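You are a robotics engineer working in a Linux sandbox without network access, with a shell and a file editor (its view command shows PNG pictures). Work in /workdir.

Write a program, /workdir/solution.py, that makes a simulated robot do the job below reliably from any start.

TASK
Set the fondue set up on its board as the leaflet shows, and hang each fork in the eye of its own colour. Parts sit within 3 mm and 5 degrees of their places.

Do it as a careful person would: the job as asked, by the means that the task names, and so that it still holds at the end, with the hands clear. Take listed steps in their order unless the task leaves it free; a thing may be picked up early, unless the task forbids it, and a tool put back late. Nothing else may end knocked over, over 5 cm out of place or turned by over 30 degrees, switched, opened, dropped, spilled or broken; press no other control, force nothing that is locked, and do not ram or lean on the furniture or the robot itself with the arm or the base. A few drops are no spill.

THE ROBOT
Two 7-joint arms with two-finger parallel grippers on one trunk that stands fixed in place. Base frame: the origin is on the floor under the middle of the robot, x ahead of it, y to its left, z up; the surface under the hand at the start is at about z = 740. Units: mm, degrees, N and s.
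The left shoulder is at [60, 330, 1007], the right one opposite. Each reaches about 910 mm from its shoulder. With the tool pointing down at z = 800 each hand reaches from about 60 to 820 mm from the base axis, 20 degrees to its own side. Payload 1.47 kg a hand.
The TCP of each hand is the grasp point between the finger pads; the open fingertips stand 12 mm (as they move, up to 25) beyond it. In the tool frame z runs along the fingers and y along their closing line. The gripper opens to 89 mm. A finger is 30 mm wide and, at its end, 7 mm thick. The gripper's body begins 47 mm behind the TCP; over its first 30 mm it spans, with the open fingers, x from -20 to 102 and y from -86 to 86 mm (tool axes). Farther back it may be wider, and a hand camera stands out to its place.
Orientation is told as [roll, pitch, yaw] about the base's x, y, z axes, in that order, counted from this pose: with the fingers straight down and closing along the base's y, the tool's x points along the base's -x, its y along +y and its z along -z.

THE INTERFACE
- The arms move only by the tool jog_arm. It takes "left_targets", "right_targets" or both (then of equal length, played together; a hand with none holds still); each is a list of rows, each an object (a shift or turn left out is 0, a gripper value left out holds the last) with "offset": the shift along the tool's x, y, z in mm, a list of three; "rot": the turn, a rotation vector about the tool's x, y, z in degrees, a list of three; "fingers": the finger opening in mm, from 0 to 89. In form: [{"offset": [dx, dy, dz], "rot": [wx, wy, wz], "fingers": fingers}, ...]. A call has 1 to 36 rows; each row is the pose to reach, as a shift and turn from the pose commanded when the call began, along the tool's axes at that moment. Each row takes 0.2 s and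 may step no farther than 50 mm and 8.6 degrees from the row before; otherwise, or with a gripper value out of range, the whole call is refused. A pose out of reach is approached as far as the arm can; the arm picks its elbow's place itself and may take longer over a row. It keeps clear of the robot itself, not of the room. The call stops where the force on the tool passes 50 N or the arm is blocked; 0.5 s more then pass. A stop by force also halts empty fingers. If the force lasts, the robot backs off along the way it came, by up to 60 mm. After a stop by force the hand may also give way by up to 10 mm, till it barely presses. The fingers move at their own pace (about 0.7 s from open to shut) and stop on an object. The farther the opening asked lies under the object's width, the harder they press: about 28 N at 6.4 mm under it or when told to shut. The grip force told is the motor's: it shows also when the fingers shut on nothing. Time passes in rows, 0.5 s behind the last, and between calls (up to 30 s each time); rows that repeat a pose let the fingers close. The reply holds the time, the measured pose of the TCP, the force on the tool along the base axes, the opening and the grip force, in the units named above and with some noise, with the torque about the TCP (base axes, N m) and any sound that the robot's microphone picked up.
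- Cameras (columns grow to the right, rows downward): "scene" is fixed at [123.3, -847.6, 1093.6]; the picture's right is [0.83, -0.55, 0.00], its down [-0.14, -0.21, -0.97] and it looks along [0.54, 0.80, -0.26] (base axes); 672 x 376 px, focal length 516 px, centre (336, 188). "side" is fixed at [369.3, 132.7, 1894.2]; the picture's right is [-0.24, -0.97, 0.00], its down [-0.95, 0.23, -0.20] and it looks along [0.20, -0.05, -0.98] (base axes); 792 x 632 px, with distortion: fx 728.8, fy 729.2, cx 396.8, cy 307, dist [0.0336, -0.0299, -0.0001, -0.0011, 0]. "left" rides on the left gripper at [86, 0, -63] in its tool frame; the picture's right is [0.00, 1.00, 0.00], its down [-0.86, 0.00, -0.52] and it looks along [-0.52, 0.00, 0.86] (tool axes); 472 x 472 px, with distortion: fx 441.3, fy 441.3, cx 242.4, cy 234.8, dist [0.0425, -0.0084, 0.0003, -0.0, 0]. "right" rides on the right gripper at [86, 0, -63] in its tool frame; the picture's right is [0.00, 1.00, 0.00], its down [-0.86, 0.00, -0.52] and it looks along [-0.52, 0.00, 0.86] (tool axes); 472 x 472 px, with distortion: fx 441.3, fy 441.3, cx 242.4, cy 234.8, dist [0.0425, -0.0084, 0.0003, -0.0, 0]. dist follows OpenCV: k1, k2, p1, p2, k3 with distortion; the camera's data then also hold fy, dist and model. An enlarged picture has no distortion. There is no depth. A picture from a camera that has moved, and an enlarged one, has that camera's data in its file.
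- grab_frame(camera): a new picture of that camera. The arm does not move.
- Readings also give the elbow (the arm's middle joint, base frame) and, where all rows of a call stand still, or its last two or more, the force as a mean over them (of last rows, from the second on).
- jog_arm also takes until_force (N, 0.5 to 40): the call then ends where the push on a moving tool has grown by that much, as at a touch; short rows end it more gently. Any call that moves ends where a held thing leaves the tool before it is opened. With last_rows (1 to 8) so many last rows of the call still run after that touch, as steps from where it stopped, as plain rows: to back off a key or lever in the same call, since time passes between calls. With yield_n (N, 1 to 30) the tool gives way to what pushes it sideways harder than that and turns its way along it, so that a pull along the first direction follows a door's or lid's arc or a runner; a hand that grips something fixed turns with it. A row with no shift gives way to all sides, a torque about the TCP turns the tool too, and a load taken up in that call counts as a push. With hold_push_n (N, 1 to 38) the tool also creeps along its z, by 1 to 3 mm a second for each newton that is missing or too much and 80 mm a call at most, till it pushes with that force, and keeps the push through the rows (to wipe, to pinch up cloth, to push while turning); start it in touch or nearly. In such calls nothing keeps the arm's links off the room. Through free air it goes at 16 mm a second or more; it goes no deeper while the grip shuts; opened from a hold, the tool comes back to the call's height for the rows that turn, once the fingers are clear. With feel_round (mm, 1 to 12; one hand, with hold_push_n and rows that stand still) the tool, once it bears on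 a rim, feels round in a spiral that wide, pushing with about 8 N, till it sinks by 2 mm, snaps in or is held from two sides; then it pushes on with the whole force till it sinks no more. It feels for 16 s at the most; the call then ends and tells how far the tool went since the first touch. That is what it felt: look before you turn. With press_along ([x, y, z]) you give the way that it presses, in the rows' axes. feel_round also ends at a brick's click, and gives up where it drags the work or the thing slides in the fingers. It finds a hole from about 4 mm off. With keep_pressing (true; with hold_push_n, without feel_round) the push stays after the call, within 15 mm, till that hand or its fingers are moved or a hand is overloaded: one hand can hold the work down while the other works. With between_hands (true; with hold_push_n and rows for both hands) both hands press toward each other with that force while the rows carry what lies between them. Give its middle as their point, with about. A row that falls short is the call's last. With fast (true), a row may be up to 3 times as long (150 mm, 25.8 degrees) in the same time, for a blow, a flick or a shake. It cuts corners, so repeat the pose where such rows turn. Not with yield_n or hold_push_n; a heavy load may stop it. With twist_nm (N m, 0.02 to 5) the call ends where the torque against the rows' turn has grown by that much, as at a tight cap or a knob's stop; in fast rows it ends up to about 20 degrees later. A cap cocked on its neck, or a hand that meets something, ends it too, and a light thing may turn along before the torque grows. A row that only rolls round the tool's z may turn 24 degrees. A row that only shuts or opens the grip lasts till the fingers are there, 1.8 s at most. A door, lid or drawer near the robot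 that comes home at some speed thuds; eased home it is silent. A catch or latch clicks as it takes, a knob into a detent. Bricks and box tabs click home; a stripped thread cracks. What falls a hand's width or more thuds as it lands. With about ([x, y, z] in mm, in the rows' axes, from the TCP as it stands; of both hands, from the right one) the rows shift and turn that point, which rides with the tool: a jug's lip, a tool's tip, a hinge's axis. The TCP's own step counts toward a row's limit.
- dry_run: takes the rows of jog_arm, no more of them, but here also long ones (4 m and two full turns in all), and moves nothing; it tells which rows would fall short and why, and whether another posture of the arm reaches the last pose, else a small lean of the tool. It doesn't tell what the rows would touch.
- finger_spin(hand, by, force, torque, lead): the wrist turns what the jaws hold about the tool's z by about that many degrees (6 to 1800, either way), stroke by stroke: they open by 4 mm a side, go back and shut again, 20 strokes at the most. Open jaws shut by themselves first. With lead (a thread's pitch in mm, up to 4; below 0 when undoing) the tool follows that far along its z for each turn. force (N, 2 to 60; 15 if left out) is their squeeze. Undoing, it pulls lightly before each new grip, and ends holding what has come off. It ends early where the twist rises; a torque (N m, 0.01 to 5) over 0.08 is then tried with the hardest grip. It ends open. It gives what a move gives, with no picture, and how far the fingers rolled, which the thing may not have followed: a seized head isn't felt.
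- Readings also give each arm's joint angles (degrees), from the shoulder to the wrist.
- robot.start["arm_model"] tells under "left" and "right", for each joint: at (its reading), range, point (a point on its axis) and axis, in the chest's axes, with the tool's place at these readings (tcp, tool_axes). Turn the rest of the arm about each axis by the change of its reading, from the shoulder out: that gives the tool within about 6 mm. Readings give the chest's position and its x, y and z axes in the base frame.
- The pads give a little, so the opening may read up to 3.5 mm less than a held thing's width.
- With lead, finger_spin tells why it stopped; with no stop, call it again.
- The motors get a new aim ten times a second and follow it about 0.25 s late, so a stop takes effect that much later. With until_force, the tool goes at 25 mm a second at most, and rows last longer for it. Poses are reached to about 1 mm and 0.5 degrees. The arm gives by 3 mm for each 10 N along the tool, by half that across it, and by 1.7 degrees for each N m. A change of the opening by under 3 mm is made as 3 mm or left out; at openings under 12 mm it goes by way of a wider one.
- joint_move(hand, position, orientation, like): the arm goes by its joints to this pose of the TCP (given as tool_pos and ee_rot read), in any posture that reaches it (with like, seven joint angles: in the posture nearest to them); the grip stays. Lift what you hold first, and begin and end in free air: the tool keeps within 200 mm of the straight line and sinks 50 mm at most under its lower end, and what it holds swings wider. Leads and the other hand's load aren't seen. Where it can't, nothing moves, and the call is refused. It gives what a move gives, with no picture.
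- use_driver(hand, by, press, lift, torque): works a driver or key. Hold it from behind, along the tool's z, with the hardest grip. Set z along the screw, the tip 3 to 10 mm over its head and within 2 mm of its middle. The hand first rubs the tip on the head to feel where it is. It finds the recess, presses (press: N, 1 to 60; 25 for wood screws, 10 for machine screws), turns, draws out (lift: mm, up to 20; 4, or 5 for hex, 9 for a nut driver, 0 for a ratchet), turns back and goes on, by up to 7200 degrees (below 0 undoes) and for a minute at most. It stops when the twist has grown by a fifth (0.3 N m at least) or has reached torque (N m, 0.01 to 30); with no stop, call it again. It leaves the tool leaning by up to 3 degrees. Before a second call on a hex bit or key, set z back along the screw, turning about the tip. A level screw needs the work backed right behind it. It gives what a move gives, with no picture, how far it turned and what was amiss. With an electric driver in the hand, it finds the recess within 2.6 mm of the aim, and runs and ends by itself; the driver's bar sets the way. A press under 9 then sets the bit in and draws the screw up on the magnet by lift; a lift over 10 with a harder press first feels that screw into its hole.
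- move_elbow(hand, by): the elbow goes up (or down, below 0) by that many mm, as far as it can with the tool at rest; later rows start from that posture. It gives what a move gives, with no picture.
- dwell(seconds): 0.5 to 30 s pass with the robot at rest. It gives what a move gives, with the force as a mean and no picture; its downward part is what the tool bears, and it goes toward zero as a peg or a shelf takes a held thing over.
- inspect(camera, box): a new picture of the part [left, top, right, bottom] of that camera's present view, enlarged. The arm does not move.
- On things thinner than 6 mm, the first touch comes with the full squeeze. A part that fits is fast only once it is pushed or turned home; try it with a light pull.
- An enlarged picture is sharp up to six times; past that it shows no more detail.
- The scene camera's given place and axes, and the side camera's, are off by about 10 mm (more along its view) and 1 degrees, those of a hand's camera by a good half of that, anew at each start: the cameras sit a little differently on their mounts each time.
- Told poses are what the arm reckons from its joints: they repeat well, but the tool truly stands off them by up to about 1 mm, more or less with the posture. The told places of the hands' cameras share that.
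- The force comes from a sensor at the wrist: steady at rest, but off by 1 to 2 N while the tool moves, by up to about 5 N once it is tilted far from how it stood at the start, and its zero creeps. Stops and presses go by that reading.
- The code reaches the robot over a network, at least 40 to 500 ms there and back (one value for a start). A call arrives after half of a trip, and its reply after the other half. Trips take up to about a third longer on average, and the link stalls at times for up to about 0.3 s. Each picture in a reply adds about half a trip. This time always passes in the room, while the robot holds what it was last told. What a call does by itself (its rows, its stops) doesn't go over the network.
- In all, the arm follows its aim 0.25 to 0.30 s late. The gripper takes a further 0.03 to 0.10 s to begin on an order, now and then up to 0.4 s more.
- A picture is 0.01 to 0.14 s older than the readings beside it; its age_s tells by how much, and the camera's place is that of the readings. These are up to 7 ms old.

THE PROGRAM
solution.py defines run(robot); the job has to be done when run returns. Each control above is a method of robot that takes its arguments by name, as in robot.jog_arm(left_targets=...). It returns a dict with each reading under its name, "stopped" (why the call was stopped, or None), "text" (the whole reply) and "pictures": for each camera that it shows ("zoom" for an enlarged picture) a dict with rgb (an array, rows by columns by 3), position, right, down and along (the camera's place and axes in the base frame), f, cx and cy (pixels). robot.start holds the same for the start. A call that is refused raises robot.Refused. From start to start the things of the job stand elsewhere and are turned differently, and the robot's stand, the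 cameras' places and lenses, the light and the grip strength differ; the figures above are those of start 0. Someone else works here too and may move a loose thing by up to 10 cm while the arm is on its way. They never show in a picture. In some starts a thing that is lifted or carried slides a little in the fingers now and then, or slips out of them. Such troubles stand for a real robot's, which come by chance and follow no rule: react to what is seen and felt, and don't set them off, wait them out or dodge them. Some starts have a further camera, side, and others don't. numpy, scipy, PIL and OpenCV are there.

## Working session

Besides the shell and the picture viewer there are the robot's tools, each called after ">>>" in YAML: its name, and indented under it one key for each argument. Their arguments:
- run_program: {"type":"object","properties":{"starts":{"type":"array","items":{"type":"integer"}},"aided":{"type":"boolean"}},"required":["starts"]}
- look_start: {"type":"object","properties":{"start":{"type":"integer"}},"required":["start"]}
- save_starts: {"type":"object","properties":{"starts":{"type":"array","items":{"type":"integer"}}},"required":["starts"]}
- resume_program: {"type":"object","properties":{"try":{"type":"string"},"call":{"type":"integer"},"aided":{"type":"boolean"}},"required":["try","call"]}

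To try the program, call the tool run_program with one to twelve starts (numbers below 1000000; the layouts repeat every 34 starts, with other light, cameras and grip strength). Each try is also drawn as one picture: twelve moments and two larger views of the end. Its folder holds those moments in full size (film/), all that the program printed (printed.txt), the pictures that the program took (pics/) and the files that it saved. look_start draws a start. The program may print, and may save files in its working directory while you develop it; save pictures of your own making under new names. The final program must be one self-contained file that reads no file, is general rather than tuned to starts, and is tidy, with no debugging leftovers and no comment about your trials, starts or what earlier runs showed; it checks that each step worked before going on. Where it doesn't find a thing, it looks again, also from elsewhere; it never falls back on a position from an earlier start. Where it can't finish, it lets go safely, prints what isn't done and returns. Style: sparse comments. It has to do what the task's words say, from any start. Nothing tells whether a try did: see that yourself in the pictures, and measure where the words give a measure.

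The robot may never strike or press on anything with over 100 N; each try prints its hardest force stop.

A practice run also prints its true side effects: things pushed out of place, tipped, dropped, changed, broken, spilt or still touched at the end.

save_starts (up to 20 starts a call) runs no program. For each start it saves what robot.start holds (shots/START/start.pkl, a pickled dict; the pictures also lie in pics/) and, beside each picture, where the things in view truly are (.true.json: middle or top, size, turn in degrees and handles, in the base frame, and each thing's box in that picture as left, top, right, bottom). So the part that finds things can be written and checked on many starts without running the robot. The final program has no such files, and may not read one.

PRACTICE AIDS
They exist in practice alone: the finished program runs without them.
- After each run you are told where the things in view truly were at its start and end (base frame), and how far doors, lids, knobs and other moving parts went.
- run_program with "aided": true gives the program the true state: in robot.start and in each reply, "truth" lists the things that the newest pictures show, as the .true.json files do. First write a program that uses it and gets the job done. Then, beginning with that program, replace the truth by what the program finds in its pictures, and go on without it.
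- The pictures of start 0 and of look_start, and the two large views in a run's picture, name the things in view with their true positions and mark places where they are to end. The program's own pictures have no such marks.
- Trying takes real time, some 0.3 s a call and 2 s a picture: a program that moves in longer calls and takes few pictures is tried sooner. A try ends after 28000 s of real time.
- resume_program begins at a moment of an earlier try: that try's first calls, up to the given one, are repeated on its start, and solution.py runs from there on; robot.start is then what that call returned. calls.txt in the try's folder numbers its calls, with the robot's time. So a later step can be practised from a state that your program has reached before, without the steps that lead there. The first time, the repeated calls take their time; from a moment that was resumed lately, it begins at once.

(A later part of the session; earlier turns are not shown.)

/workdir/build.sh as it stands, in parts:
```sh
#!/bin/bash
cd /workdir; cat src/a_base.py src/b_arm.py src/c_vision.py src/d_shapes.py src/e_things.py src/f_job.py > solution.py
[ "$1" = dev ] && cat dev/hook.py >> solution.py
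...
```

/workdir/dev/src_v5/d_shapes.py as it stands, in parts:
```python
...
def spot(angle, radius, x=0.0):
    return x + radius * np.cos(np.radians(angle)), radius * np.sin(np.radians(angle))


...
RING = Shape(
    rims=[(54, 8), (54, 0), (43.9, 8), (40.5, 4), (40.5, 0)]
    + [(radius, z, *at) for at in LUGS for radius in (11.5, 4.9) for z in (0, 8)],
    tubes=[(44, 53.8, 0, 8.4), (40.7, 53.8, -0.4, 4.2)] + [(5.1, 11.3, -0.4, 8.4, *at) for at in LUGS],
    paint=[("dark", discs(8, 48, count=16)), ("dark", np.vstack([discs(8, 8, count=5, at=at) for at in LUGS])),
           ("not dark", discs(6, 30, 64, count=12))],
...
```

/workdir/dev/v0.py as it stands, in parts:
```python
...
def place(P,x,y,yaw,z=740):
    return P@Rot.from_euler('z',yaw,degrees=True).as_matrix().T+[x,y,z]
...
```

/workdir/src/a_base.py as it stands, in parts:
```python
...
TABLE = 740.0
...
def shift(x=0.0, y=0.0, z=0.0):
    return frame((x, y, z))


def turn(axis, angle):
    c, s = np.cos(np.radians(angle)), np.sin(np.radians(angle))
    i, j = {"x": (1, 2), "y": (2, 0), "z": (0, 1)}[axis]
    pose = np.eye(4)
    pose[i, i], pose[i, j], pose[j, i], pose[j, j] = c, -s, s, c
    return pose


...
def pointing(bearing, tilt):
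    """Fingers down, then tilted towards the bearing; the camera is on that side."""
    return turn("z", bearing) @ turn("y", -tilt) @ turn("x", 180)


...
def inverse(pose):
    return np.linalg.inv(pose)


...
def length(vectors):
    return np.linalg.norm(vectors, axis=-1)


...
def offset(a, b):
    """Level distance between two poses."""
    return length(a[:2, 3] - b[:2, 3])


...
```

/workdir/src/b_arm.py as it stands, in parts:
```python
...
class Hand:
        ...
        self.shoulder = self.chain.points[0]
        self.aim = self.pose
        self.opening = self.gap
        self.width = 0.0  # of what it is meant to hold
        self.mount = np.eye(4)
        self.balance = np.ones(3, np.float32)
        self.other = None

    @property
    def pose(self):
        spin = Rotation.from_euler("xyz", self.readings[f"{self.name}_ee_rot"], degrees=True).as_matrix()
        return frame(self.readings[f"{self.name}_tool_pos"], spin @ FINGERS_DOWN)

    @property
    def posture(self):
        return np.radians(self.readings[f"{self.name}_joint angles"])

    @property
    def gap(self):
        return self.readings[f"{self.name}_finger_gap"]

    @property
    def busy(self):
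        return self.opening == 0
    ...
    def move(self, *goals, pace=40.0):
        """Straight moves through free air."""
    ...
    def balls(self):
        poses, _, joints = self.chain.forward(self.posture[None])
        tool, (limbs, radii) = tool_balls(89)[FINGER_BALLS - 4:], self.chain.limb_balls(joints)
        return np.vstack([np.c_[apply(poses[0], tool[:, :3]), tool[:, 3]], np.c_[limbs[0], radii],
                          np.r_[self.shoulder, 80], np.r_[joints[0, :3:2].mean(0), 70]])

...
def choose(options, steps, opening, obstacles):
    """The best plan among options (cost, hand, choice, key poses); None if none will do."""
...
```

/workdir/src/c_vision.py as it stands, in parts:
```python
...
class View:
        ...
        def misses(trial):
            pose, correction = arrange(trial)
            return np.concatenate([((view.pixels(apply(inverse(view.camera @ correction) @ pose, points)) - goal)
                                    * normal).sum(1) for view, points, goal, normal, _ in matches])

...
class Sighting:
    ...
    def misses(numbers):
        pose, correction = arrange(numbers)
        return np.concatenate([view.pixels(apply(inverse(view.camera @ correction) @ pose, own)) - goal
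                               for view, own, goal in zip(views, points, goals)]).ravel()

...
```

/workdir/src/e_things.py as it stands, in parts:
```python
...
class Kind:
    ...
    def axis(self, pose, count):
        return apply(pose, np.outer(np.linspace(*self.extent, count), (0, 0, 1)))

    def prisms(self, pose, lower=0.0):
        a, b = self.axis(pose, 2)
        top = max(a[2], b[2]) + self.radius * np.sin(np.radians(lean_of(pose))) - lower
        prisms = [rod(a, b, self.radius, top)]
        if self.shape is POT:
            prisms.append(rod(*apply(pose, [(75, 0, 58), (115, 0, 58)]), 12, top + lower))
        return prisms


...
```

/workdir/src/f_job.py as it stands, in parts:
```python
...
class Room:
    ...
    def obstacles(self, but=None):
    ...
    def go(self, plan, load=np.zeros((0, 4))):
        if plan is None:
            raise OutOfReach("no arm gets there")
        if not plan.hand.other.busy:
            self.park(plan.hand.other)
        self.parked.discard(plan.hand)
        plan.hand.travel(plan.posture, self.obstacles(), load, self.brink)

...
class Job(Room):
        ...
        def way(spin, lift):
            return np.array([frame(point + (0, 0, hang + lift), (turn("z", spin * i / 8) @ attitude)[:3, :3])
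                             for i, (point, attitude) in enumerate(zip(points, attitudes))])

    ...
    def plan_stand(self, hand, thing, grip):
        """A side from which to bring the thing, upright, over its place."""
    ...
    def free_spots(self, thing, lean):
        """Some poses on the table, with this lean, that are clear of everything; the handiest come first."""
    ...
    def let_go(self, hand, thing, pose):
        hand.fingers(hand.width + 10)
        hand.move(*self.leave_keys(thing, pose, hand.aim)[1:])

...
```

```bash
cd /workdir; sed -n 381,730p src/f_job.py; cat dev/hook.py
```

```text
    ways = np.array([start + (goal - start) * t + aside * 3 * t * (1 - t) * (a + (b - a) * t)
                     for a, b in itertools.product(range(-300, 301, 60), repeat=2)]) * (1, 1, 0)
    steps, levels = np.diff(ways, axis=1), TABLE + np.arange(45, 330, 10)
    ground = ways[:, :-1, None] + steps[:, :, None] * np.linspace(0, 1, 4)[:, None]
    points = ground[..., None, :] + np.outer(levels, (0, 0, 1))
    clear = np.minimum(room_gaps(points, 22, grown(obstacles, radius)), room_gaps(points + (0, 0, 150), 95, obstacles)) > 0
    heights = levels[(~clear[..., :-1]).sum(-1).max(-1)]
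    risks = 60 * (room_gaps(ground, radius, obstacles) < 10) + 200 * ramp(ground[..., 0], brink + 150, brink + 40)
    best = (length(steps) * (heights - TABLE + 30 + risks.mean(-1))).sum(1).argmin()
    ways[best, :, 2] = np.maximum(np.r_[start[2], heights[best]], np.r_[heights[best], goal[2]])
    return ways[best]


class Job(Room):
    """Puts the things in their places."""

    def pick_keys(self, thing, grip):
        tool = thing.pose @ grip.pose
        return [thing.kind.viewpoint(thing.pose, tool), tool @ shift(z=-LOOK_BACK), tool]

    def leave_keys(self, thing, goal, tool):
        return [tool, tool @ shift(z=-45), thing.kind.viewpoint(goal, tool)]

    def usable(self, thing, grips):
        """(cost, hand, grip) for the grips that keep the fingers off the table; what has failed costs more."""
        def dread(hand, tool):
            return sum(5 * (other is hand) + 20 * likeness(tool, failed) for other, failed in thing.misses)

        return [(grip.cost + 3 * (hand in self.parked) + dread(hand, thing.pose @ grip.pose), hand, grip)
                for hand in self.hands for grip in grips if grip.clears(thing.pose)]

    def plan_direct(self, thing):
        if not lies(thing.pose):
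            return self.plan_carry(thing, self.board @ thing.place, thing.kind.period, thing.kind.grips)
        return self.plan_lift(thing) if thing.kind.rod else None

    def plan_carry(self, thing, goal, period, grips):
        """One of the grips, and a way to the goal; this may be turned about the vertical by whole periods."""
        kind, start, obstacles, options = thing.kind, thing.pose, self.obstacles(but=thing), []
        attitudes = between(start, turn("z", yaw_of(start) - yaw_of(goal)) @ goal, np.minimum(np.arange(9) / 4, 1))
        hang, sweep = max(map(kind.depth, attitudes)), max(kind.sweep, lies(start) * np.abs(kind.extent).max())
        ends = start[:3, 3] + (0, 0, 50 - hang), goal[:3, 3] + (0, 0, kind.engage % 100 + 35 - hang)
        points = carry_way(*ends, sweep, obstacles, self.brink)

        @cache
        def way(spin, lift):
            return np.array([frame(point + (0, 0, hang + lift), (turn("z", spin * i / 8) @ attitude)[:3, :3])
                             for i, (point, attitude) in enumerate(zip(points, attitudes))])

        for cost, hand, grip in self.usable(thing, grips):
            tool, natural = start @ grip.pose, hand.bearing(goal) - hand.bearing(start)
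            swing = abs(wrap(yaw_of(tool) + 180 - hand.bearing(tool)))
            if (swing > 100 and lean_of(tool) < 165 and lean_of(start) < 5) or not grip.clears(goal):
                continue
            first, pick = wrap(yaw_of(goal) - yaw_of(start), period) if period else natural, self.pick_keys(thing, grip)
            for spin in [first + n * (period or 30) for n in range(-2, 3) if abs(first + n * period) < 280]:
                end = at_height(way(spin, 0)[-1], goal[2, 3])
                leave, bother = self.leave_keys(thing, end, end @ grip.pose), 0.04 * swing + 0.03 * abs(spin - natural)
                options += [(cost + bother + 0.3 * lift, hand, (grip, way(spin, lift), end),
                             [*pick, *way(spin, lift) @ grip.pose, *leave]) for lift in (0, 80)]
        return choose(options, [2, 3, 2] + [2] * 8 + [2, 2, 2], grips[0].opening, obstacles)

    def plan_lift(self, thing):
        """A grip on a lying rod, for a hand that can also stand it in its place."""
        grips, options = thing.kind.rod.end_grips, []
        for (cost, hand, grip), outwards in itertools.product(self.usable(thing, grips), (0, -70, 90)):
            raised = shift(*spot(hand.bearing(thing.pose), outwards), 170) @ thing.pose
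            way = [shift(z=50) @ thing.pose, raised]
            keys = self.pick_keys(thing, grip) + [pose @ grip.pose for pose in way]
            risk = max(0, self.brink + 90 - raised[0, 3]) / 5 + abs(outwards) / 40
            options.append((cost + risk, hand, (grip, way, None), keys))
        while options:
            plan = choose(options, [2, 3, 2, 4], grips[0].opening, self.obstacles(but=thing))
            if plan is None or self.plan_stand(plan.hand, thing, plan.choice[0]):
                return plan
            options = [option for option in options if option[1] is not plan.hand]
        return None

    def plan_stand(self, hand, thing, grip):
        """A side from which to bring the thing, upright, over its place."""
        place, obstacles, options = self.board @ thing.place, self.obstacles(but=thing), []
        for swing in range(-105, 106, 15):
            goal = standing(*place[:3, 3], hand.bearing(place) + swing + 180)
            above = shift(z=thing.kind.engage + 10) @ goal
            before = above @ shift(120, 0, 30)
            tips = segment(*[apply(pose, [(0, 0, thing.kind.extent[0])])[0] for pose in (before, above)], 20)
            if room_gaps(tips, 0, obstacles).min() > 8:
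                keys = [before @ grip.pose, above @ grip.pose] + self.leave_keys(thing, goal, goal @ grip.pose)
                options.append((0.1 * abs(swing), hand, None, keys))
        return choose(options, [3, 5, 2, 2], grip.opening, obstacles)

    def free_spots(self, thing, lean):
        """Some poses on the table, with this lean, that are clear of everything; the handiest come first."""
        kind, obstacles, spots = thing.kind, self.obstacles(but=thing), []
        for x, y in itertools.product(range(400, 700, 30), range(-540, 541, 30)):
            goal = shift(x, y, TABLE + kind.depth(turn("y", lean))) @ turn("y", -lean)
            free = room_gaps(kind.axis(goal, 8) * (1, 1, 0), kind.sweep, obstacles).min()
            if free > (40 if lean else 25) and x > self.brink + 100:
                spots.append((np.hypot(x - 530, abs(y) - 330) + 0.3 * offset(goal, thing.pose), goal))
        return [goal for _, goal in sorted(spots, key=lambda entry: entry[0])[:32:4]]

    def plan_stopover(self, thing):
        """A way to a spot from which the thing can go on. A tipped part is righted as far as a hand can turn it."""
        kind, start, lean = thing.kind, thing.pose, lean_of(thing.pose)
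        families, stages = [kind.grips], [(0, 0, 0)]
        if kind.rod and (kind.hangs or lean > 8):
            families, stages = kind.lying_grips, [(90, 360, roll) for roll in (0, 45, -45, 90, -90)[:1 + 4 * (lean < 70)]]
        elif lies(start):
            families = kind.lying_grips
            stages = [(to, 90, 0) for to in (0, 20, 40, 90) if 45 < lean - to < 112] + [(lean, 360, 0)]
        for to, period, roll in stages:
            thing.pose = start @ turn("z", roll)
            for goal in self.free_spots(thing, to):
                plans = [self.plan_carry(thing, goal, period, grips) for grips in families]
                plan = max(filter(None, plans), key=lambda plan: plan.score, default=None)
                if plan and ((to and not kind.rod) or self.plan_direct(replace(thing, pose=plan.choice[2], misses=[]))):
                    return plan
        thing.pose = start
        return None

    def pick(self, plan, thing):
        """Takes the thing; gives its pose in the tool's frame."""
        hand, grip, planned = plan.hand, plan.choice[0], thing.pose
        self.go(plan)
        hand.width = grip.width
        hand.fingers(grip.opening)
        for step, span in enumerate((12, 5)):
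            hand.move(self.pick_keys(thing, grip)[step])
            self.confirm(hand.look(), thing, span)
        if offset(thing.pose, planned) > 9:
            raise Setback("it has been moved")
        tool = thing.pose @ grip.pose
        hand.move(tool @ shift(z=-42))
        if hand.feel(tool, 5, 4) and apart(hand.pose, tool)[0] > 6:
            raise Setback(f"the fingers met something {apart(hand.pose, tool)[0]:.0f} mm short of it")
        hand.fingers(0)
        if not hand.holds:
            raise Setback(f"the fingers closed to {hand.gap:.0f} mm")
        held = inverse(hand.pose) @ thing.pose
        return shift(y=inverse(grip.pose)[1, 3] - held[1, 3]) @ held

    def measure_held(self, view, kind, held):
        """Where the held thing is; it may have slid between the pads."""
        shape, pads = kind.shape.bare, view.tool @ shift(z=16)
        span, spread = (2, 1.5, 2, 0, 0, 0), np.array([1, 1, 1, 0.4, 1.2, 0.4])
        if kind.period:  # pinched at its rim, it droops and swings
            span, spread = (0, 0, 2, 4, 0, 6), np.array([0.5, 1, 1, 2.5, 1.2, 3])
        firm = track(view, shape, view.tool @ held, span, spread, pads, lever=50).pose
        spread = np.maximum(spread, (3, 0, 3, 0, 3, 0))
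        slid = track(view, shape, firm, (13, 0, 13, 0, 14, 0), spread, pads, lever=50).pose
        if kind.rod:
            slid = swung(view, kind, slid, lambda pose: view.evidence(shape, pose))
        doubt = 0.07 * len(view.outline(shape, firm)[0])
        return slid if view.evidence(shape, slid) > view.evidence(shape, firm) + doubt else firm

    def measure_fork(self, view, kind, held):
        """The handle's end shows where a held fork is, but only an enlarged picture of the rest how it leans."""
        pads, spread = view.tool @ shift(z=16), (3, 1, 3, 0.4, 1, 0.4)
        squared = held @ turn("z", yaw_of(inverse(held)))  # two flats of the handle lie on the pads
        pose = track(view, FORK_END, view.tool @ squared, (13, 0, 13, 0, 0, 0), spread, pads).pose
        ends = view.project(kind.axis(pose, 2))
        half = np.ptp(ends, axis=0).max() / 2 + 52
        middle = np.clip(ends.mean(0) - (0, 8), half, view.size - half)
        close = view.hand.look(np.r_[middle - half, middle + half].astype(int).tolist())
        pose = track(close, FORK_END, pose, (1, 0.5, 1, 0, 0, 0), spread, pads).pose
        ray, merit = unit(kind.axis(pose, 2)[1] - close.camera[:3, 3]), partial(close.evidence, FORK_BODY, step=0.35, par=0.1)
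        fits = [swung(close, kind, shift(*depth * ray) @ pose, merit) for depth in range(-9, 10, 3)]
        pose = max(fits, key=lambda fit: close.evidence(kind.shape, fit) + merit(fit))
        if merit(pose) < 32 or judge(close, FORK_END, pose).edges < 0.3:
            raise Setback("it cannot be made out between the pads")
        return close, pose

    def sight(self, hand, thing, held, board=None):
        """Measures the held thing, in the tool's frame, and the board with one look."""
        kind, view = thing.kind, hand.look()
        close, pose = self.measure_fork(view, kind, held) if kind.hangs else (view, self.measure_held(view, kind, held))
        seen = inverse(view.tool) @ pose
        others = [(kind.shape, pose)]
        if board is None:
            return seen, self.measure_board(view, others)
        span, spread = level(BOARD, 2 * kind.hangs, 0), level(BOARD, 0.5, 0.1)
        return seen, track(close, BOARD_EDGES, board, span, spread, close.middle, others + self.placed(board)).pose

    def witness(self, hand, thing, held):
        """Measures the held thing against the board with the other hand's camera, which sees all of it."""
        kind, pose, arm = thing.kind, hand.pose @ held, [(Balls(hand.balls()), np.eye(4))]
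        looks, others = kind.shape.bare, arm + [(self.scene(), self.board)]
        marks = apply(pose, np.vstack([points for _, points in looks.paint]))
        options = [(cost + 80 * hidden(marks, tool @ CAMERA, others).mean(), other, tool)
                   for cost, other, tool in self.viewpoints(kind.middle(pose), 330, [hand.other], 0, 58)]
        thing.pose = pose
        try:
            view = self.view_from(options)
        finally:
            self.park(hand.other)
            thing.pose = None
        seen = judge(view, looks, locate([view], looks, pose, kind.centre, 0, others), others)
        if seen.edges < 0.65 or seen.share < 0.4:
            raise OutOfReach("the other hand has no view of it")
        board = self.measure_board(view, arm + [(looks, seen.pose)])
        return inverse(hand.pose) @ self.board @ inverse(board) @ seen.pose, self.board

    def lower(self, hand, kind, tool):
        """Goes down until the thing bears, and past a catch; gives how far above the tool's pose it ends."""
        for force in (kind.weight + 3, kind.weight + 8):
            stages = [(kind.engage - 25, 1.5), (8, 5)] * (kind.engage > 40) + [(-5 - force, 1.5)]
            if not any(hand.feel(shift(z=height) @ tool, force, pace)
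                       for height, pace in stages if tool[2, 3] + height < hand.aim[2, 3]):
                self.board_in_doubt = True
                raise Setback("nothing bears it in its place")
            if not hand.holds:
                raise Setback("it slipped out")
            high = hand.pose[2, 3] - tool[2, 3]
            if not 2.2 < high < min(kind.engage + 1, 100):
                break
        return high

    def deliver(self, hand, thing, held):
        """Brings the held thing from above its place into it; gives its pose."""
        kind = thing.kind
        snug = min(max(kind.engage / 2, kind.engage - 7), 15)
        held, board = self.sight(hand, thing, held)
        for attempt in range(3):
            for again in (True, False):
                goal = turned_like(self.weighed(board, kind) @ thing.place, hand.pose @ held, kind.period)
                hand.move(shift(z=kind.engage + 10) @ goal @ inverse(held), pace=25)
                if again:
                    held, board = self.sight(hand, thing, held, board)
                    hand.aim = hand.pose
                if again and kind.shape is POT:
                    with suppress(OutOfReach):
                        held, board = self.witness(hand, thing, held)
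            miss = goal @ shift(*spot(120 * attempt, min(attempt, 1)))
            if self.lower(hand, kind, miss @ inverse(held)) <= snug:
                return goal
            hand.move(at_height(hand.aim, (goal @ inverse(held))[2, 3] + kind.engage + 10), pace=15)
        self.board_in_doubt = True
        raise Setback("it does not go in")

    def let_go(self, hand, thing, pose):
        hand.fingers(hand.width + 10)
        hand.move(*self.leave_keys(thing, pose, hand.aim)[1:])

    def transfer(self, thing):
        """One try at bringing a loose thing into its place, or to a spot from which that can be done."""
        kind, direct = thing.kind, self.plan_direct(thing)
        detour = self.plan_stopover(thing) if direct is None or len(thing.misses) % 4 == 3 else None
        plan = detour or direct
        if plan is None:
            raise DeadEnd("no hand can take it to its place")
        hand, (grip, way, end), planned = plan.hand, plan.choice, thing.pose
        thing.misses.append((hand, planned @ grip.pose))
        held = self.pick(plan, thing)
        origin, thing.pose, lifted = thing.pose, None, None
        way = np.array([origin @ inverse(planned) @ way[0], *way[1:]])
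        load = np.c_[kind.axis(held, 7), np.full(7, 14)]
        try:
            for stretch in np.array_split(way, 3 if kind.shape is RING else 1):
                hand.move(*stretch @ inverse(held), pace=25)
                if not hand.holds:
                    raise Setback("it has slipped")
            if detour:
                self.set_down(hand, thing, end, held)
                thing.misses.clear()
                return self.find(thing, [end])
            if lies(origin):
                lifted = Plan(hand, None, hand.posture)
                self.go(self.plan_stand(hand, thing, grip), load)
            goal = self.deliver(hand, thing, held)
        except Setback:
            if hand.holds:
                clear = max(way[-1][2, 3], TABLE + thing.place[2, 3] + kind.engage + 30) - (hand.aim @ held)[2, 3]
                hand.move(shift(z=max(0, clear)) @ hand.aim, pace=25)
                if lifted:
                    self.go(lifted, load)
                hand.move(*[pose @ inverse(held) for pose in way[-2::-1]], pace=25)
                self.set_down(hand, thing, origin, held)
            raise
        self.let_go(hand, thing, goal)
        thing.misses.pop()
        thing.placings += 1
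        if kind.shape is POT or not self.verify(hand.look(), thing, goal):
            self.find(thing, [goal])

    def set_down(self, hand, thing, pose, held):
        tool = pose @ inverse(held)
        hand.move(shift(z=35) @ tool, pace=25)
        hand.feel(shift(z=-14 - thing.kind.weight) @ tool, thing.kind.weight + 3)
        self.let_go(hand, thing, pose)

    def withdraw(self, hand):
        """Puts down whatever the fingers are shut on, and rises into free air."""
        if hand.busy:
            if hand.gap > 3:
                hand.feel(at_height(hand.aim, TABLE + 25), 6, 5)
            hand.fingers(hand.gap + 11)
        for back in (0, 50):
            with suppress(Setback):
                pose = hand.aim @ shift(z=-back)
                return hand.move(pose, at_height(pose, max(pose[2, 3], TABLE + 250)), pace=25)

    def fit(self, thing):
        """Brings the thing into its place, with several tries; gives what is amiss, or None."""
        hints, trouble = [], None
        for _ in range(14):
            try:
                if self.board_in_doubt:
                    self.refind_board()
                if self.pose_of(thing) is None:
                    self.find(thing, hints)
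                if thing.sits is None:
                    hints, trouble = [thing.pose], "it sits badly"
                    self.transfer(thing)
                if thing.sits is not None:
                    return None
            except Setback as setback:
                trouble, thing.pose = setback, None
                for hand in set(self.hands) - self.parked:
                    hints = [hand.pose] + hints[-1:]
                    self.withdraw(hand)
        return trouble

    def work(self):
        self.survey()
        for thing in self.things:
            trouble = self.fit(thing)
            if trouble:
                print(f"The {thing.name} is not in place: {trouble}")
                if not thing.kind.hangs:
                    return


def run(robot):
    job = Job(robot)
    try:
        job.work()
    except Setback as setback:
        print("Stopped:", setback)
    for hand in sorted(job.hands, key=lambda hand: hand in job.parked):
        with suppress(Setback):
            job.park(hand)
    undone = [thing.name for thing in job.things if thing.sits is None] if job.things else ["everything"]
    print("Not done: " + ", ".join(undone) if undone else "The fondue set is up.")


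# ---- dev logging
import pickle as _pk, time as _time, traceback as _tb
np.set_printoptions(precision=1,suppress=True,linewidth=190)
class _Log:
    def __init__(s, r): s.r=r; s.start=r.start; s.Refused=r.Refused; s.log=[]; s.last=dict(r.start); s.truth=r.start.get('truth') or []; s.tag='survey'; s.n=0; s.hand='left'; s.p0=0; s.f=open('out.txt','w')
    def say(s,*a,loud=False):
        t=' '.join(str(x) for x in a); print('[%d %.0fs]'%(s.n,s.last['time_s']),t,file=s.f,flush=True)
        if loud: print('[%d]'%s.n,t[:150])
    def __getattr__(s, n):
        def f(**k):
            s.n+=1
            o=getattr(s.r,n)(**k)
            s.last.update({a:b for a,b in o.items() if a not in('pictures','truth')})
            if o.get('truth') is not None: s.truth=o['truth']
            for c,p in (o.get('pictures') or {}).items():
                s.log.append(dict(tag=s.tag,call=s.n,hand=k.get('camera'),pic={a:b for a,b in p.items() if a!='rgb'},read={a:b for a,b in s.last.items() if a not in('pictures','truth','text','arm_model')},truth=o.get('truth'),extra=dict(EXTRA)))
            if o.get('stopped') and 'changed by as much' not in o['stopped']: s.say('   [stopped]',o['stopped'][:75] if 'left the tool' not in o['stopped'] else 'left the tool','moved',(np.array(o[s.hand+'_tool_pos'])-s.p0).round(),'gap',o[s.hand+'_finger_gap'],loud=True)
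            t=o.get('text') or ''
            if 'sound' in t or 'hear' in t: s.say('   [sound]',[l for l in t.split('\n') if 'sound' in l or 'hear' in l])
            return o
        return f
EXTRA={}; _R=None; _S=[]; _J=None
_TN={'snuffer':'burner snuffer','pot':'fondue pot'}
def _tp(t):
    c=np.array(t['centre']); z=t['foot_top_z'][0]; n=t['name']
    if n=='stove ring': return standing(c[0],c[1],c[2]-4,t['yaw'])@shift(0,-9.7)
    if n=='fondue pot': return standing(c[0],c[1],z,t['yaw']-90)@shift(-30)
    if 'fork' in n: return shift(*c) if t['foot_top_z'][1]-z>100 else standing(*c,t['yaw']+90)@shift(-57.5)
    if 'board' in n: return standing(c[0],c[1],z,t['yaw'])@shift(100)
    return standing(c[0],c[1],z,0)
def _err(name,pose):
    n=_TN.get(name,'stove leg' if 'leg' in name else name.replace(' fork',' fondue fork')); T=[_tp(t) for t in _R.truth if t['name']==n]
    if not T or pose is None: return ''
    T=min(T,key=lambda T:offset(T,pose)); return 'err%s'%(pose-T)[:3,3]
_track=track
def track(*a,**k): s=_track(*a,**k); _S.append(s); return s
def _sc(): t=' '.join('%.2f/%.2f'%(s.edges,s.paint) for s in _S[-6:]); _S.clear(); return t
def _wrap(cls,name,after=None,before=None):
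    old=getattr(cls,name)
    def f(self,*a,**k):
        if before: before(self,*a,**k)
        try: r=old(self,*a,**k)
        except Setback as e:
            if not hasattr(e,'told'): e.told=1; _R.say('  SETBACK',_R.tag,'in',name+':',str(e)[:45] if 'left the tool' not in str(e) else 'slip',_sc(),loud=True)
            raise
        if after: after(self,r,*a,**k)
        return r
    setattr(cls,name,f)
def _tag(t,**ex): _R.tag=t; EXTRA.clear(); EXTRA.update(ex,mounts={h.name:(h.mount,h.balance) for h in _J.hands},board=_J.board,leaflet=_J.leaflet,things={t.name:(t.pose,t.sits) for t in _J.things})
def _nm(t): return t.name.replace(' ','_')
_wrap(Room,'calibrate',lambda s,r,h:_R.say('mount',h.name,as_six(h.mount),_err('fondue board',s.board),_sc()),lambda s,h:_tag('board'))
_wrap(Room,'find_board',lambda s,r,v:_R.say('board found',s.board[:3,3],'%.1f'%yaw_of(s.board),_err('fondue board',s.board),_sc()))
_wrap(Room,'survey',lambda s,r:_R.say('brink','[np.float64(%.1f)'%s.brink,'leaflet',s.leaflet[:2,3],'missing',[t.name for t in s.things if t.pose is None],_sc()[:0]))
_wrap(Room,'find',lambda s,r,t,h:_R.say('  found',t.name,_rel(s,t),_err(t.name,s.pose_of(t)),_sc()[:0],loud=t.sits is None),lambda s,t,h:_tag('find '+_nm(t)))
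_wrap(Room,'confirm',lambda s,r,v,t,sp:_R.say('  confirm',_sc(),_err(t.name,t.pose)))
_wrap(Room,'verify',lambda s,r,v,t,p:_R.say('  verify',t.name,r,_sc(),t.sits is not None and (t.sits-t.place)[:3,3],_err(t.name,s.pose_of(t)),loud=False))
def _rel(s,t):
    p=s.pose_of(t)
    if p is None: return ''
    return '%s rel %s lean %.1f yaw %.1f'%('sits' if t.sits is not None else 'loose',(inverse(s.board@t.place)@p)[:3,3],lean_of(p),wrap(yaw_of(p)-yaw_of(s.board@t.place),t.kind.period or 360))
_wrap(Room,'examine',lambda s,r,t,g,e=():(_R.say('  examine',t.name,len(g),t.kind.middle(g[0][0]).round(),r and 'e%.2f p%.2f lean %.0f %s'%(r.seen.edges,r.seen.paint,lean_of(r.seen.pose),_err(t.name,r.seen.pose)),_sc()[:0]),_tag('find '+_nm(t))),lambda s,t,g,e=():_tag('examine '+_nm(t),pose=g[0][0],n_earlier=len(e)))
_wrap(Job,'pick',lambda s,r,p,t:(_R.say('  picked gap',p.hand.gap,'force',_R.last[p.hand.name+'_finger_force']),setattr(_R,'hand',p.hand.name),setattr(_R,'p0',p.hand.pose[:3,3])),lambda s,p,t:(_tag('look '+_nm(t),grip=p.choice[0].pose),_R.say(t.name,p.hand.name,'tilt %.0f margin %.0f'%(180-lean_of(t.pose@p.choice[0].pose),p.margin))))
_wrap(Job,'sight',lambda s,r,h,t,held,b=None:_R.say('  sight',_sc(),'held moved',as_six(inverse(held)@r[0]),'SLID' if length(as_six(inverse(held)@r[0]))>4 else '','board',(r[1]@t.place-s.board@t.place)[:2,3],'%.1f'%wrap(yaw_of(r[1])-yaw_of(s.board)),_err('fondue board',r[1])),lambda s,h,t,held,b=None:_tag(('sight ' if b is None else 'hover ')+_nm(t),held=held))
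_judge=judge; _LJ=[None]
def judge(*a,**k): _LJ[0]=_judge(*a,**k); return _LJ[0]
def _wit(s,r,h,t,held):
    P=h.pose@r[0]; T=[x for x in _R.truth if x['name']=='fondue pot']; B=[x for x in _R.truth if x['name']=='fondue board']; e=''
    if T and B: e='err rel board %s tilt %s/%.1f yaw %.1f'%(apply(inverse(_tp(B[0])),[T[0]['centre']])[0]-apply(inverse(s.board)@P,[(30,0,34.5)])[0],T[0]['tilt'],lean_of(P),wrap(T[0]['yaw']-B[0]['yaw']-90-yaw_of(P)+yaw_of(s.board)))
    _R.say('  witness moved',as_six(inverse(held)@r[0]),e,_sc(),loud=False)
_wrap(Job,'witness',_wit,lambda s,h,t,held:_tag('witness '+_nm(t),pose=h.pose@held,balls=h.balls()))
_wrap(Job,'lower',lambda s,r,h,k,tool:_R.say('  lower' if r<6 else '  lower %s HIGH'%_R.tag,'%.1f'%r,_R.last[h.name+'_contact_force'],loud=r>=6))
_wrap(Job,'let_go',None,lambda s,h,t,p:_tag('after '+_nm(t),pose=p))
_wrap(Job,'set_down',lambda s,r,h,t,p,held:_R.say('  set down',t.name,p[:3,3],'lean %.0f'%lean_of(p),loud=True))
for _n in ('transfer','deliver','withdraw','refind_board'): _wrap(Job,_n)
PRESET=0; UPTO=99
_fs=fondue_set
def fondue_set(b):
    T=_fs(b)
    for t in T[:PRESET]: t.sits=t.place
    return T[:UPTO]
_id=Room.identify
def _idn(s,v):
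    keep=s.things; pre=[t for t in keep if t.sits is not None]
    for t in pre: t.pose=s.board@t.sits
    _id(s,v)
Room.identify=_idn
ALWAYS=False
if ALWAYS:
    _v=Room.verify
    def _vv(s,v,t,p):
        _v(s,v,t,p); t.sits=None; return False
    Room.verify=_vv
_init=Job.__init__
def _i(s,r):
    global _J; _init(s,r); _J=s
Job.__init__=_i
_run=run
def run(robot):
    global _R; _R=_Log(robot)
    try: _run(_R)
    finally:
        import resource; _pk.dump(_R.log,open('log.pkl','wb')); print('rss',resource.getrusage(0).ru_maxrss//1000,'time %.0f'%_R.last['time_s'])
```

```bash
cd /workdir && python - <<'EOF'
import re
p='src/f_job.py'; s=open(p).read()
s=s.replace("(0, 0, kind.engage % 100 + 35 - hang)","(0, 0, min(kind.engage, 25) + 35 - hang)")
s=s.replace('''    def free_spots(self, thing, lean):
        """Some poses on the table, with this lean, that are clear of everything; the handiest come first."""''','''    def free_spots(self, thing, lean, near):
        """Some poses on the table, with this lean, that are clear of everything; the handiest come first."""''')
s=s.replace("0.3 * offset(goal, thing.pose), goal))","0.3 * offset(goal, near), goal))")
s=s.replace("for goal in self.free_spots(thing, to):","for goal in self.free_spots(thing, to, start):")
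old=s[s.index("        except Setback:\n            if hand.holds:\n                clear ="):s.index("        self.let_go(hand, thing, goal)\n        thing.misses.pop()")]
new='''        except Setback:
            if hand.holds:
                self.take_back(hand, thing, held, way, lifted)
                self.set_down(hand, thing, origin, held)
            elif hand.pinches:
                self.find_room(hand, thing, held)
            raise
'''
s=s.replace(old,new)
s=s.replace('''        load = np.c_[kind.axis(held, 7), np.full(7, 14)]
''','')
s=s.replace("self.go(self.plan_stand(hand, thing, grip), load)","self.go(self.plan_stand(hand, thing, grip), kind.balls(held))")
s=s.replace('''    def set_down(self, hand, thing, pose, held):''','''    def take_back(self, hand, thing, held, way, lifted):
        """Retraces the way of the held thing; lifted is where a rod was before it was stood up."""
        pose = hand.aim @ held
        if offset(pose, self.board @ thing.place) < 20:
            hand.move(shift(z=max(0, TABLE + thing.place[2, 3] + thing.kind.engage + 30 - pose[2, 3])) @ hand.aim, pace=25)
        if lifted:
            self.go(lifted, thing.kind.balls(held))
        nearest = length((way - hand.aim @ held)[:, :3, 3]).argmin()
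        hand.move(*way[nearest::-1] @ inverse(held), pace=25)

    def find_room(self, hand, thing, held):
        """Takes a thing that has swung between the pads over a free spot. A ring on edge is leaned right side up."""
        lean = turn("x", -50 * np.sign(held[1, 3]) * (thing.kind.shape is RING))
        tools = [(0.5 * i, goal @ shift(z=30) @ pointing(bearing, 0) @ lean @ shift(z=-thing.kind.sweep))
                 for i, goal in enumerate(self.free_spots(thing, 0, hand.pose)) for bearing in range(-180, 180, 30)]
        options = [(cost, hand, shift(z=90) @ tool, [shift(z=90) @ tool, shift(z=-25) @ tool]) for cost, tool in tools]
        plan = choose(options, [3], hand.gap + 11, self.obstacles())
        self.go(plan, np.array([(0, 0, thing.kind.sweep, thing.kind.sweep)]))
        hand.move(plan.choice, pace=25)

    def set_down(self, hand, thing, pose, held):''')
s=s.replace('''            if hand.gap > 3:
                hand.feel''','''            if hand.pinches:
                hand.feel''')
s=s.replace('''        hints, trouble = [], None
        for _ in range(14):
            try:''','''        hints, trouble, patience = [], None, 16
        while patience > 0:
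            patience -= 1
            try:''')
s=s.replace('''                trouble, thing.pose = setback, None
''','''                trouble, thing.pose = setback, None
                patience -= 3 * isinstance(setback, DeadEnd)
''')
open(p,'w').write(s)
p='src/b_arm.py'; s=open(p).read()
s=s.replace('''    @property
    def holds(self):
        return self.busy and max(1.5, self.width - 4.5) < self.gap < self.width + 4.5
''','''    @property
    def pinches(self):
        return self.busy and self.gap > 1.5

    @property
    def holds(self):
        return self.pinches and abs(self.gap - self.width) < 4.5
''')
open(p,'w').write(s)
p='src/e_things.py'; s=open(p).read()
s=s.replace('''    def prisms(self, pose, lower=0.0):''','''    def balls(self, pose):
        return np.c_[self.axis(pose, 7), np.full(7, self.radius + 8)]

    def prisms(self, pose, lower=0.0):''')
open(p,'w').write(s)
EOF
./build.sh dev; cat dev/t7.py; cat dev/vt.py; cat dev/z2.py
```

```text
from vt import *
from kin1 import layout
from w1 import tname
import pickle
class Rb: pass
def make(i):
    r=Rb(); r.start=pickle.load(open(f'/workdir/shots/{i}/start.pkl','rb')); J=Job(r); D=layout(i); J.board=tpose(D['fondue board'][0]); J.things=fondue_set(J.board); J.surveyed=True
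    # leaflet from the fixed cameras
    vs=[]
    for c in ('side','scene'):
        if c in r.start['pictures']:
            h=FH('x'); h.gap=89; p=r.start['pictures'][c]; R=np.transpose([p[k] for k in('right','down','along')]); h.pose=frame(p['position'],Rotation.from_matrix(R).as_matrix())@inverse(CAMERA)
            v=View(p,h); v.maps[h.mount.tobytes()]=np.full((400,400),1e4,np.float32); u=v.project(apply(J.board,[(x,y,0) for x in range(-350,200,20) for y in(-130,-150,-170,-200)])); m=np.median(sample(v.rgb,u),0); h.balance=np.float32(np.array([.86,1,.72])*m[1]/m); vs.append(v)
    J.find_leaflet(vs[:1])
    F={c:tpose(D[c+' fondue fork'][0]) for c in EYES if c+' fondue fork' in D}; F['purple']=between(F['red'],F['green'],[.5])[0]
    legs=[tpose(t) for t in D['stove leg']]
    J.surveyed=False
    J.brink=BR.get(i,282)
    for t in J.things:
        t.looks=t.kind.rests[0][1]
        t.pose=F[t.name.split()[0]] if 'fork' in t.name else legs.pop() if 'leg' in t.name else tpose(D[tname(t.name)][0])
        if 'ring' in t.name: t.holder=[prism(t.pose,TABLE+12,half=(58,19))]
        else: J.note(t,t.pose,t.looks,[])
    J.surveyed=True
    return J
BR={}
if __name__=='__main__':
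  for i in eval(sys.argv[1]):
    J=make(i); out=[]; t0=time.time()
    for t in J.things:
        k=t.kind; n=t.name.split()[0 if k.hangs else -1][:3]
        p=J.plan_direct(t)
        if p is None:
            try:
                p=J.plan_stopover(t); t.pose=p.choice[2]; n+='(STOP %s%.0f)'%(p.hand.name[0],p.margin); p=J.plan_direct(t)
            except Setback: n+='(NOSTOP)'
        if lies(t.pose):
            q=p and J.plan_stand(p.hand,t,p.choice[0])
            out.append(n+(':NONE' if p is None else ':%s%.0f,%.0f'%(p.hand.name[0],p.margin,q.margin)))
        else:
            out.append(n+(':NONE' if p is None else ':%s%.0f/%.0f'%(p.hand.name[0],180-lean_of(p.choice[0].pose),p.margin)))
        t.pose=None; t.sits=t.place
    print(i,' '.join(out),'%.0fs'%(time.time()-t0),flush=True)
import sys,time; sys.path[:0]=['/workdir/dev']
from lg import *
exec(''.join(open('/workdir/src/'+f).read() for f in ('a_base.py','b_arm.py','c_vision.py','d_shapes.py','e_things.py','f_job.py')))
np.set_printoptions(precision=2,suppress=True,linewidth=190)
class FH:
    def __init__(s,n): s.name=n; s.mount=np.eye(4); s.balance=np.ones(3,np.float32)
def views(run,want=None):
    L=load(run); H={n:FH(n) for n in('left','right')}; V=[]
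    for l in L:
        if want and not any(w in l['tag'] for w in want): continue
        h=H[l['hand']]; r=l['read']; h.gap=r[h.name+'_finger_gap']; h.pose=frame(r[h.name+'_tool_pos'])
        v=View(l['pic'],h); v.tag=l['tag']; v.l=l; V.append(v)
    return V,H
FORK={c:fork_shape(c) for c in EYES}
SH={'fondue board':BOARD,'burner bowl':BOWL,'fuel tin':TIN,'burner cover':COVER,'burner snuffer':SNUFFER,'stove leg':LEG,'stove ring':RING,'fondue pot':POT,'splash guard':GUARD,**{c+' fondue fork':FORK[c] for c in EYES}}
NM=dict(bowl='burner bowl',tin='fuel tin',cover='burner cover',snuffer='burner snuffer',leg='stove leg',ring='stove ring',pot='fondue pot',guard='splash guard',**{c:c+' fondue fork' for c in EYES})
LIE=turn('y',-90); OLDFORK=shift(-57.5)@LIE
def tpose(t):
    c=np.array(t['centre']); z=t['foot_top_z'][0]; n=t['name']
    if n=='stove ring': return standing(c[0],c[1],c[2]-4,t['yaw'])@shift(0,-9.7)
    if n=='fondue pot': return standing(c[0],c[1],z,t['yaw']-90)@shift(-30)
    if 'fork' in n: return standing(*c,t['yaw']+90)@OLDFORK
    if 'board' in n: return standing(c[0],c[1],z,t['yaw'])@shift(100)
    return standing(c[0],c[1],z,0)
def draw(v,shape,pose,sc=1,im=None,col=(255,0,255),others=(),gamma=1):
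    if im is None: im=cv2.resize((v.rgb[...,::-1]**gamma*255).astype(np.uint8),None,fx=sc,fy=sc,interpolation=cv2.INTER_CUBIC)
    P=v.outline(shape,pose,others,6)[0]
    for u in (v.project(apply(pose,P))+.5)*sc-.5:
        cv2.circle(im,(int(u[0]*16),int(u[1]*16)),10,col,-1,cv2.LINE_AA,4)
    return im
RUNS=['/workdir/runs/011_start%d'%i for i in (2,3,4,6,8,22)]+['/workdir/runs/009_start30']
def tr(v,name): return [tpose(t) for t in v.l['truth'] if t['name']==name]
def calib(V,H,verbose=False):
    for n,h in H.items():
        S=[v for v in V if v.hand is h and v.tag=='survey']; h.balance=white_balance(S[0])
        B=[v for v in V if v.hand is h and v.tag=='board']+[S[2],S[3]]; T=tr(B[0],'fondue board')[0]
        B=[v for v in B if tr(v,'fondue board') and offset(tr(v,'fondue board')[0],T)<2]
        ss=[track(v,BOARD,T,level(BOARD,18,3,12),(10,10,10,1,1,3)) for v in B]
        keep=[i for i,s in enumerate(ss) if s.share>.3 and s.edges>.35]
        if not keep: continue
        flat=standing(*ss[keep[0]].pose[:3,3],yaw_of(ss[keep[0]].pose))
        poses=[ss[i].pose for i in keep]
        pose,corr,mis=calibrate([B[i] for i in keep],BOARD,poses,at_height(flat,TABLE)); h.mount=corr
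        if verbose: print(n,len(keep),'mount',as_six(corr),'mis %.2f'%mis,'err',as_six(inverse(T@shift(-100))@pose@shift(-100))[[0,1,5]],[(round(float(s.edges),2),round(float(s.share),2)) for s in ss],np.array([judge(B[i],BOARD,pose).edges for i in keep]))
import functools,pickle,os
def ready(r,*want):
    V,H=views(r,want); f='/workdir/dev/cal_%s.pkl'%os.path.basename(r)
    if os.path.exists(f):
        for n,(m,b) in pickle.load(open(f,'rb')).items(): H[n].mount,H[n].balance=m,b
    else:
        V2,H2=views(r,('survey','board')); calib(V2,H2)
        for n in H: H[n].mount,H[n].balance=H2[n].mount,H2[n].balance
        pickle.dump({n:(h.mount,h.balance) for n,h in H.items()},open(f,'wb'))
    return V
def crop(v,shape,pose,size=400,gamma=.7,others=(),pad=1.15):
    P=v.project(apply(pose,v.outline(shape,pose,others,3)[0])); lo,hi=P.min(0),P.max(0); c=(lo+hi)/2; w=(hi-lo).max()*pad+8; sc=size/w
    M=np.array([[sc,0,size/2-sc*c[0]],[0,sc,size/2-sc*c[1]]]); im=cv2.warpAffine((v.rgb[...,::-1]**gamma*255).astype(np.uint8),M,(size,size),flags=cv2.INTER_CUBIC)
    for u in v.project(apply(pose,v.outline(shape,pose,others,9/sc)[0]))@M[:,:2].T+M[:,2]:
        cv2.circle(im,(int(u[0]*16),int(u[1]*16)),14,(255,0,255) ,-1,cv2.LINE_AA,4)
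    return im
def label(im,t): cv2.putText(im,t,(4,14),0,.45,(0,255,255),1,cv2.LINE_AA); return im
def logged(r,*want):
    """views of a run of the real program, with its own calibration"""
    V,H=views(r,want)
    last=load_last(r)
    for n,(m,b) in last['mounts'].items(): H[n].mount,H[n].balance=m,b
    return V
def load_last(r): return pickle.load(open(rundir(r)+'/log.pkl','rb'))[-1]['extra']
def state(v):
    e=v.l['extra']; J=Job.__new__(Job); J.surveyed=True; J.parked=set(); J.board=e['board']; J.leaflet=e['leaflet']; J.things=fondue_set(J.board)
    for t in J.things: t.pose,t.sits=e['things'][t.name]
    return J,{t.name.replace(' ','_'):t for t in J.things}
# witness planning on logged hover states
from w1 import *
class Rb: pass
class Stop(Exception): pass
for r in sorted(glob.glob(sys.argv[1])):
    if not os.path.exists(r+'/log.pkl'): continue
    V=logged(r,'hover pot')
    if not V: continue
    v=V[0]; n=int(r.split('start')[1])%34; rb=Rb(); rb.start=pickle.load(open(f'/workdir/shots/{n}/start.pkl','rb'))
    J=Job(rb); J0,T=state(v); J.board,J.leaflet,J.things,J.surveyed=J0.board,J0.leaflet,J0.things,True
    rd=J.hands[0].readings
    shift_=np.array(v.l['read']['chest position'])-rd['chest position']
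    rd.update(v.l['read']); h=next(h for h in J.hands if h.name==v.l['hand']); h.opening=0; J.parked={h.other}; J.brink=282
    def vf(options):
        t0=time.time(); plan=choose([(c,hd,(c,p),[p,p]) for c,hd,p in options],[1],89,J.obstacles())
        if plan is None: print(r[-11:],'NONE'); raise Stop
        c,p=plan.choice; ways=[]; plan.hand.hop=ways.append
        try: plan.hand.travel(plan.posture,J.obstacles()); g=plan.hand.way_gap(ways[0],np.zeros((0,4)),J.obstacles(),0).min()
        except Setback: g=-99
        pose=T['pot'].pose; others=[(Balls(h.balls()),np.eye(4)),(J.scene(),J.board)]
        hid=[hidden(apply(pose,P),p@CAMERA,others).mean() for P in (circle(64,66,36),HANDLE[:,1:])]
        print(r[-11:],shift_,h.name,'grip at',(inverse(pose)@h.pose)[:2,3].round(),'cost %.0f margin %.0f tilt %.0f bearing %.0f'%(c,plan.margin,180-lean_of(p),wrap(yaw_of(p)+180)),'hidden',np.array(hid),'way %.0f'%g,'eye',((p@CAMERA)[:3,3]-pose[:3,3]).round(),'%.1fs'%(time.time()-t0)); raise Stop
    J.view_from=vf
    try: J.witness(h,T['pot'],v.l['extra']['held'])
    except Stop: pass
```

```bash
cd /workdir/dev && (OMP_NUM_THREADS=1 timeout 560 python t7.py 'range(0,34,4)' > t7a.txt 2>&1 & OMP_NUM_THREADS=1 timeout 560 python t7.py 'range(2,34,4)' > t7b.txt 2>&1; wait; cat t7a.txt t7b.txt)
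```

```text
0 bow:l0/30 tin:l10/30 cov:l12/30 snu:r24/22 1:r24/30 2:r12/30 3:r12/27 rin:l12/25 pot:l18/30 gua:l20/30 gre:r27,30 yel:l27,30 blu:l25,30 red:l27,30 whi:l30,30 pur:r29,30 10s
4 bow:l0/30 tin:l0/30 cov:l0/30 snu:r12/30 1:r24/30 2:r12/30 3:l12/27 rin:l12/25 pot:l10/30 gua:l0/30 gre:l26,30 yel:l28,30 blu:l28,30 red:l26,30 whi:l30,30 pur:l30,30 12s
8 bow:l12/30 tin:l10/30 cov:l0/30 snu:r12/30 1:r12/30 2:r12/30 3:r12/30 rin:r0/24 pot:l10/30 gua:l10/30 gre:r27,30 yel:r10,30 blu:r14,30 red:r19,30 whi:r22,30 pur:r24,30 13s
12 bow:l0/26 tin:l0/30 cov:l12/30 snu:r36/30 1:r24/28 2:r24/30 3:r12/26 rin:l0/24 pot:l10/30 gua:l10/30 gre:r16,30 yel:l27,30 blu:l27,30 red:l27,30 whi:l30,30 pur:l30,30 11s
16 bow:l12/30 tin:l0/30 cov:l0/30 snu:r12/30 1:r24/30 2:r12/30 3:r12/27 rin:l0/24 pot:l10/30 gua:l10/30 gre:r28,30 yel:l28,30 blu:l25,30 red:l28,29 whi:l30,30 pur:r30,30 10s
20 bow:l0/29 tin:l0/30 cov:l12/30 snu:r24/26 1:r24/30 2:r12/30 3:r12/30 rin:l0/24 pot:l31/27 gua:l0/30 gre:r27,30 yel:l27,30 blu:l27,30 red:r24,30 whi:l30,30 pur:r30,30 10s
24 bow:r0/30 tin:l0/30 cov:l0/30 snu:r12/30 1:r12/30 2:r12/30 3:r12/27 rin:l0/24 pot:l18/30 gua:l0/30 gre:r28,30 yel:l26,30 blu:l26,30 red:l26,30 whi:l30,30 pur:r29,29 11s
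28 bow:l0/30 tin:l10/30 cov:l0/30 snu:r24/21 1:r12/30 2:r12/30 3:r12/30 rin:l12/25 pot:l10/30 gua:l20/30 gre:r21,30 yel:l26,30 blu:r20,30 red:r26,30 whi:r13,30 pur:r22,30 11s
32 bow:l12/28 tin:l0/30 cov:r0/29 snu:r0/30 1:r12/30 2:r12/30 3:r12/29 rin:l0/24 pot:l18/30 gua:l0/30 gre:r24,30 yel:l28,30 blu:l21,30 red:l29,30 whi:l30,30 pur:r16,29 13s
2 bow:l12/30 tin:l10/30 cov:l12/30 snu:r12/29 1:r24/30 2:r12/30 3:r12/29 rin:l24/25 pot:l31/30 gua:l20/30 gre:r24,30 yel:l27,25 blu:r24,30 red:r27,30 whi:r15,30 pur:r30,30 10s
6 bow:l24/30 tin:l0/30 cov:l0/29 snu:r36/30 1:r36/28 2:l36/30 3:r24/30 rin:l0/24 pot:l18/30 gua:l10/30 gre:l25,30 yel:l25,30 blu:l28,30 red:l27,30 whi:l30,30 pur:l30,30 10s
10 bow:l0/29 tin:l10/30 cov:l0/30 snu:r12/28 1:r24/29 2:r12/30 3:r12/20 rin:l12/25 pot:l18/30 gua:l10/30 gre:r29,30 yel:l25,30 blu:l28,30 red:l28,30 whi:l30,30 pur:r30,30 10s
14 bow:l0/30 tin:l0/30 cov:l0/30 snu:r24/11 1:r24/30 2:r12/30 3:r12/26 rin:l0/24 pot:l31/30 gua:l0/30 gre:r27,30 yel:l27,30 blu:r26,30 red:r27,30 whi:l30,30 pur:r25,30 12s
18 bow:l0/30 tin:l0/30 cov:l12/30 snu:r12/24 1:r24/29 2:r12/30 3:r12/30 rin:l12/25 pot:l18/30 gua:l10/30 gre:r27,30 yel:l27,30 blu:l27,30 red:r27,30 whi:l30,30 pur:r30,30 10s
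22 bow:l12/30 tin:r10/30 cov:l12/30 snu:r24/30 1:r24/30 2:r12/30 3:r12/30 rin:l24/25 pot:l31/30 gua:l20/30 pur:r29,30 whi:l27,30 red:r29,30 blu:l30,30 yel:l30,30 gre:r26,30 10s
26 bow:l0/30 tin:l0/30 cov:l0/30 snu:r24/25 1:r24/30 2:r12/30 3:r12/30 rin:l0/24 pot:l18/30 gua:l10/30 gre:r27,30 yel:r25,30 blu:r29,30 red:r27,30 whi:r30,30 pur:r30,30 10s
30 bow:l0/30 tin:l0/30 cov:r0/30 snu:r0/30 1:r12/30 2:r12/30 3:r12/30 rin:l0/24 pot:l18/30 gua:l0/30 gre:r20,30 yel:l28,30 blu:l26,30 red:l24,30 whi:l30,30 pur:l29,30 13s
```

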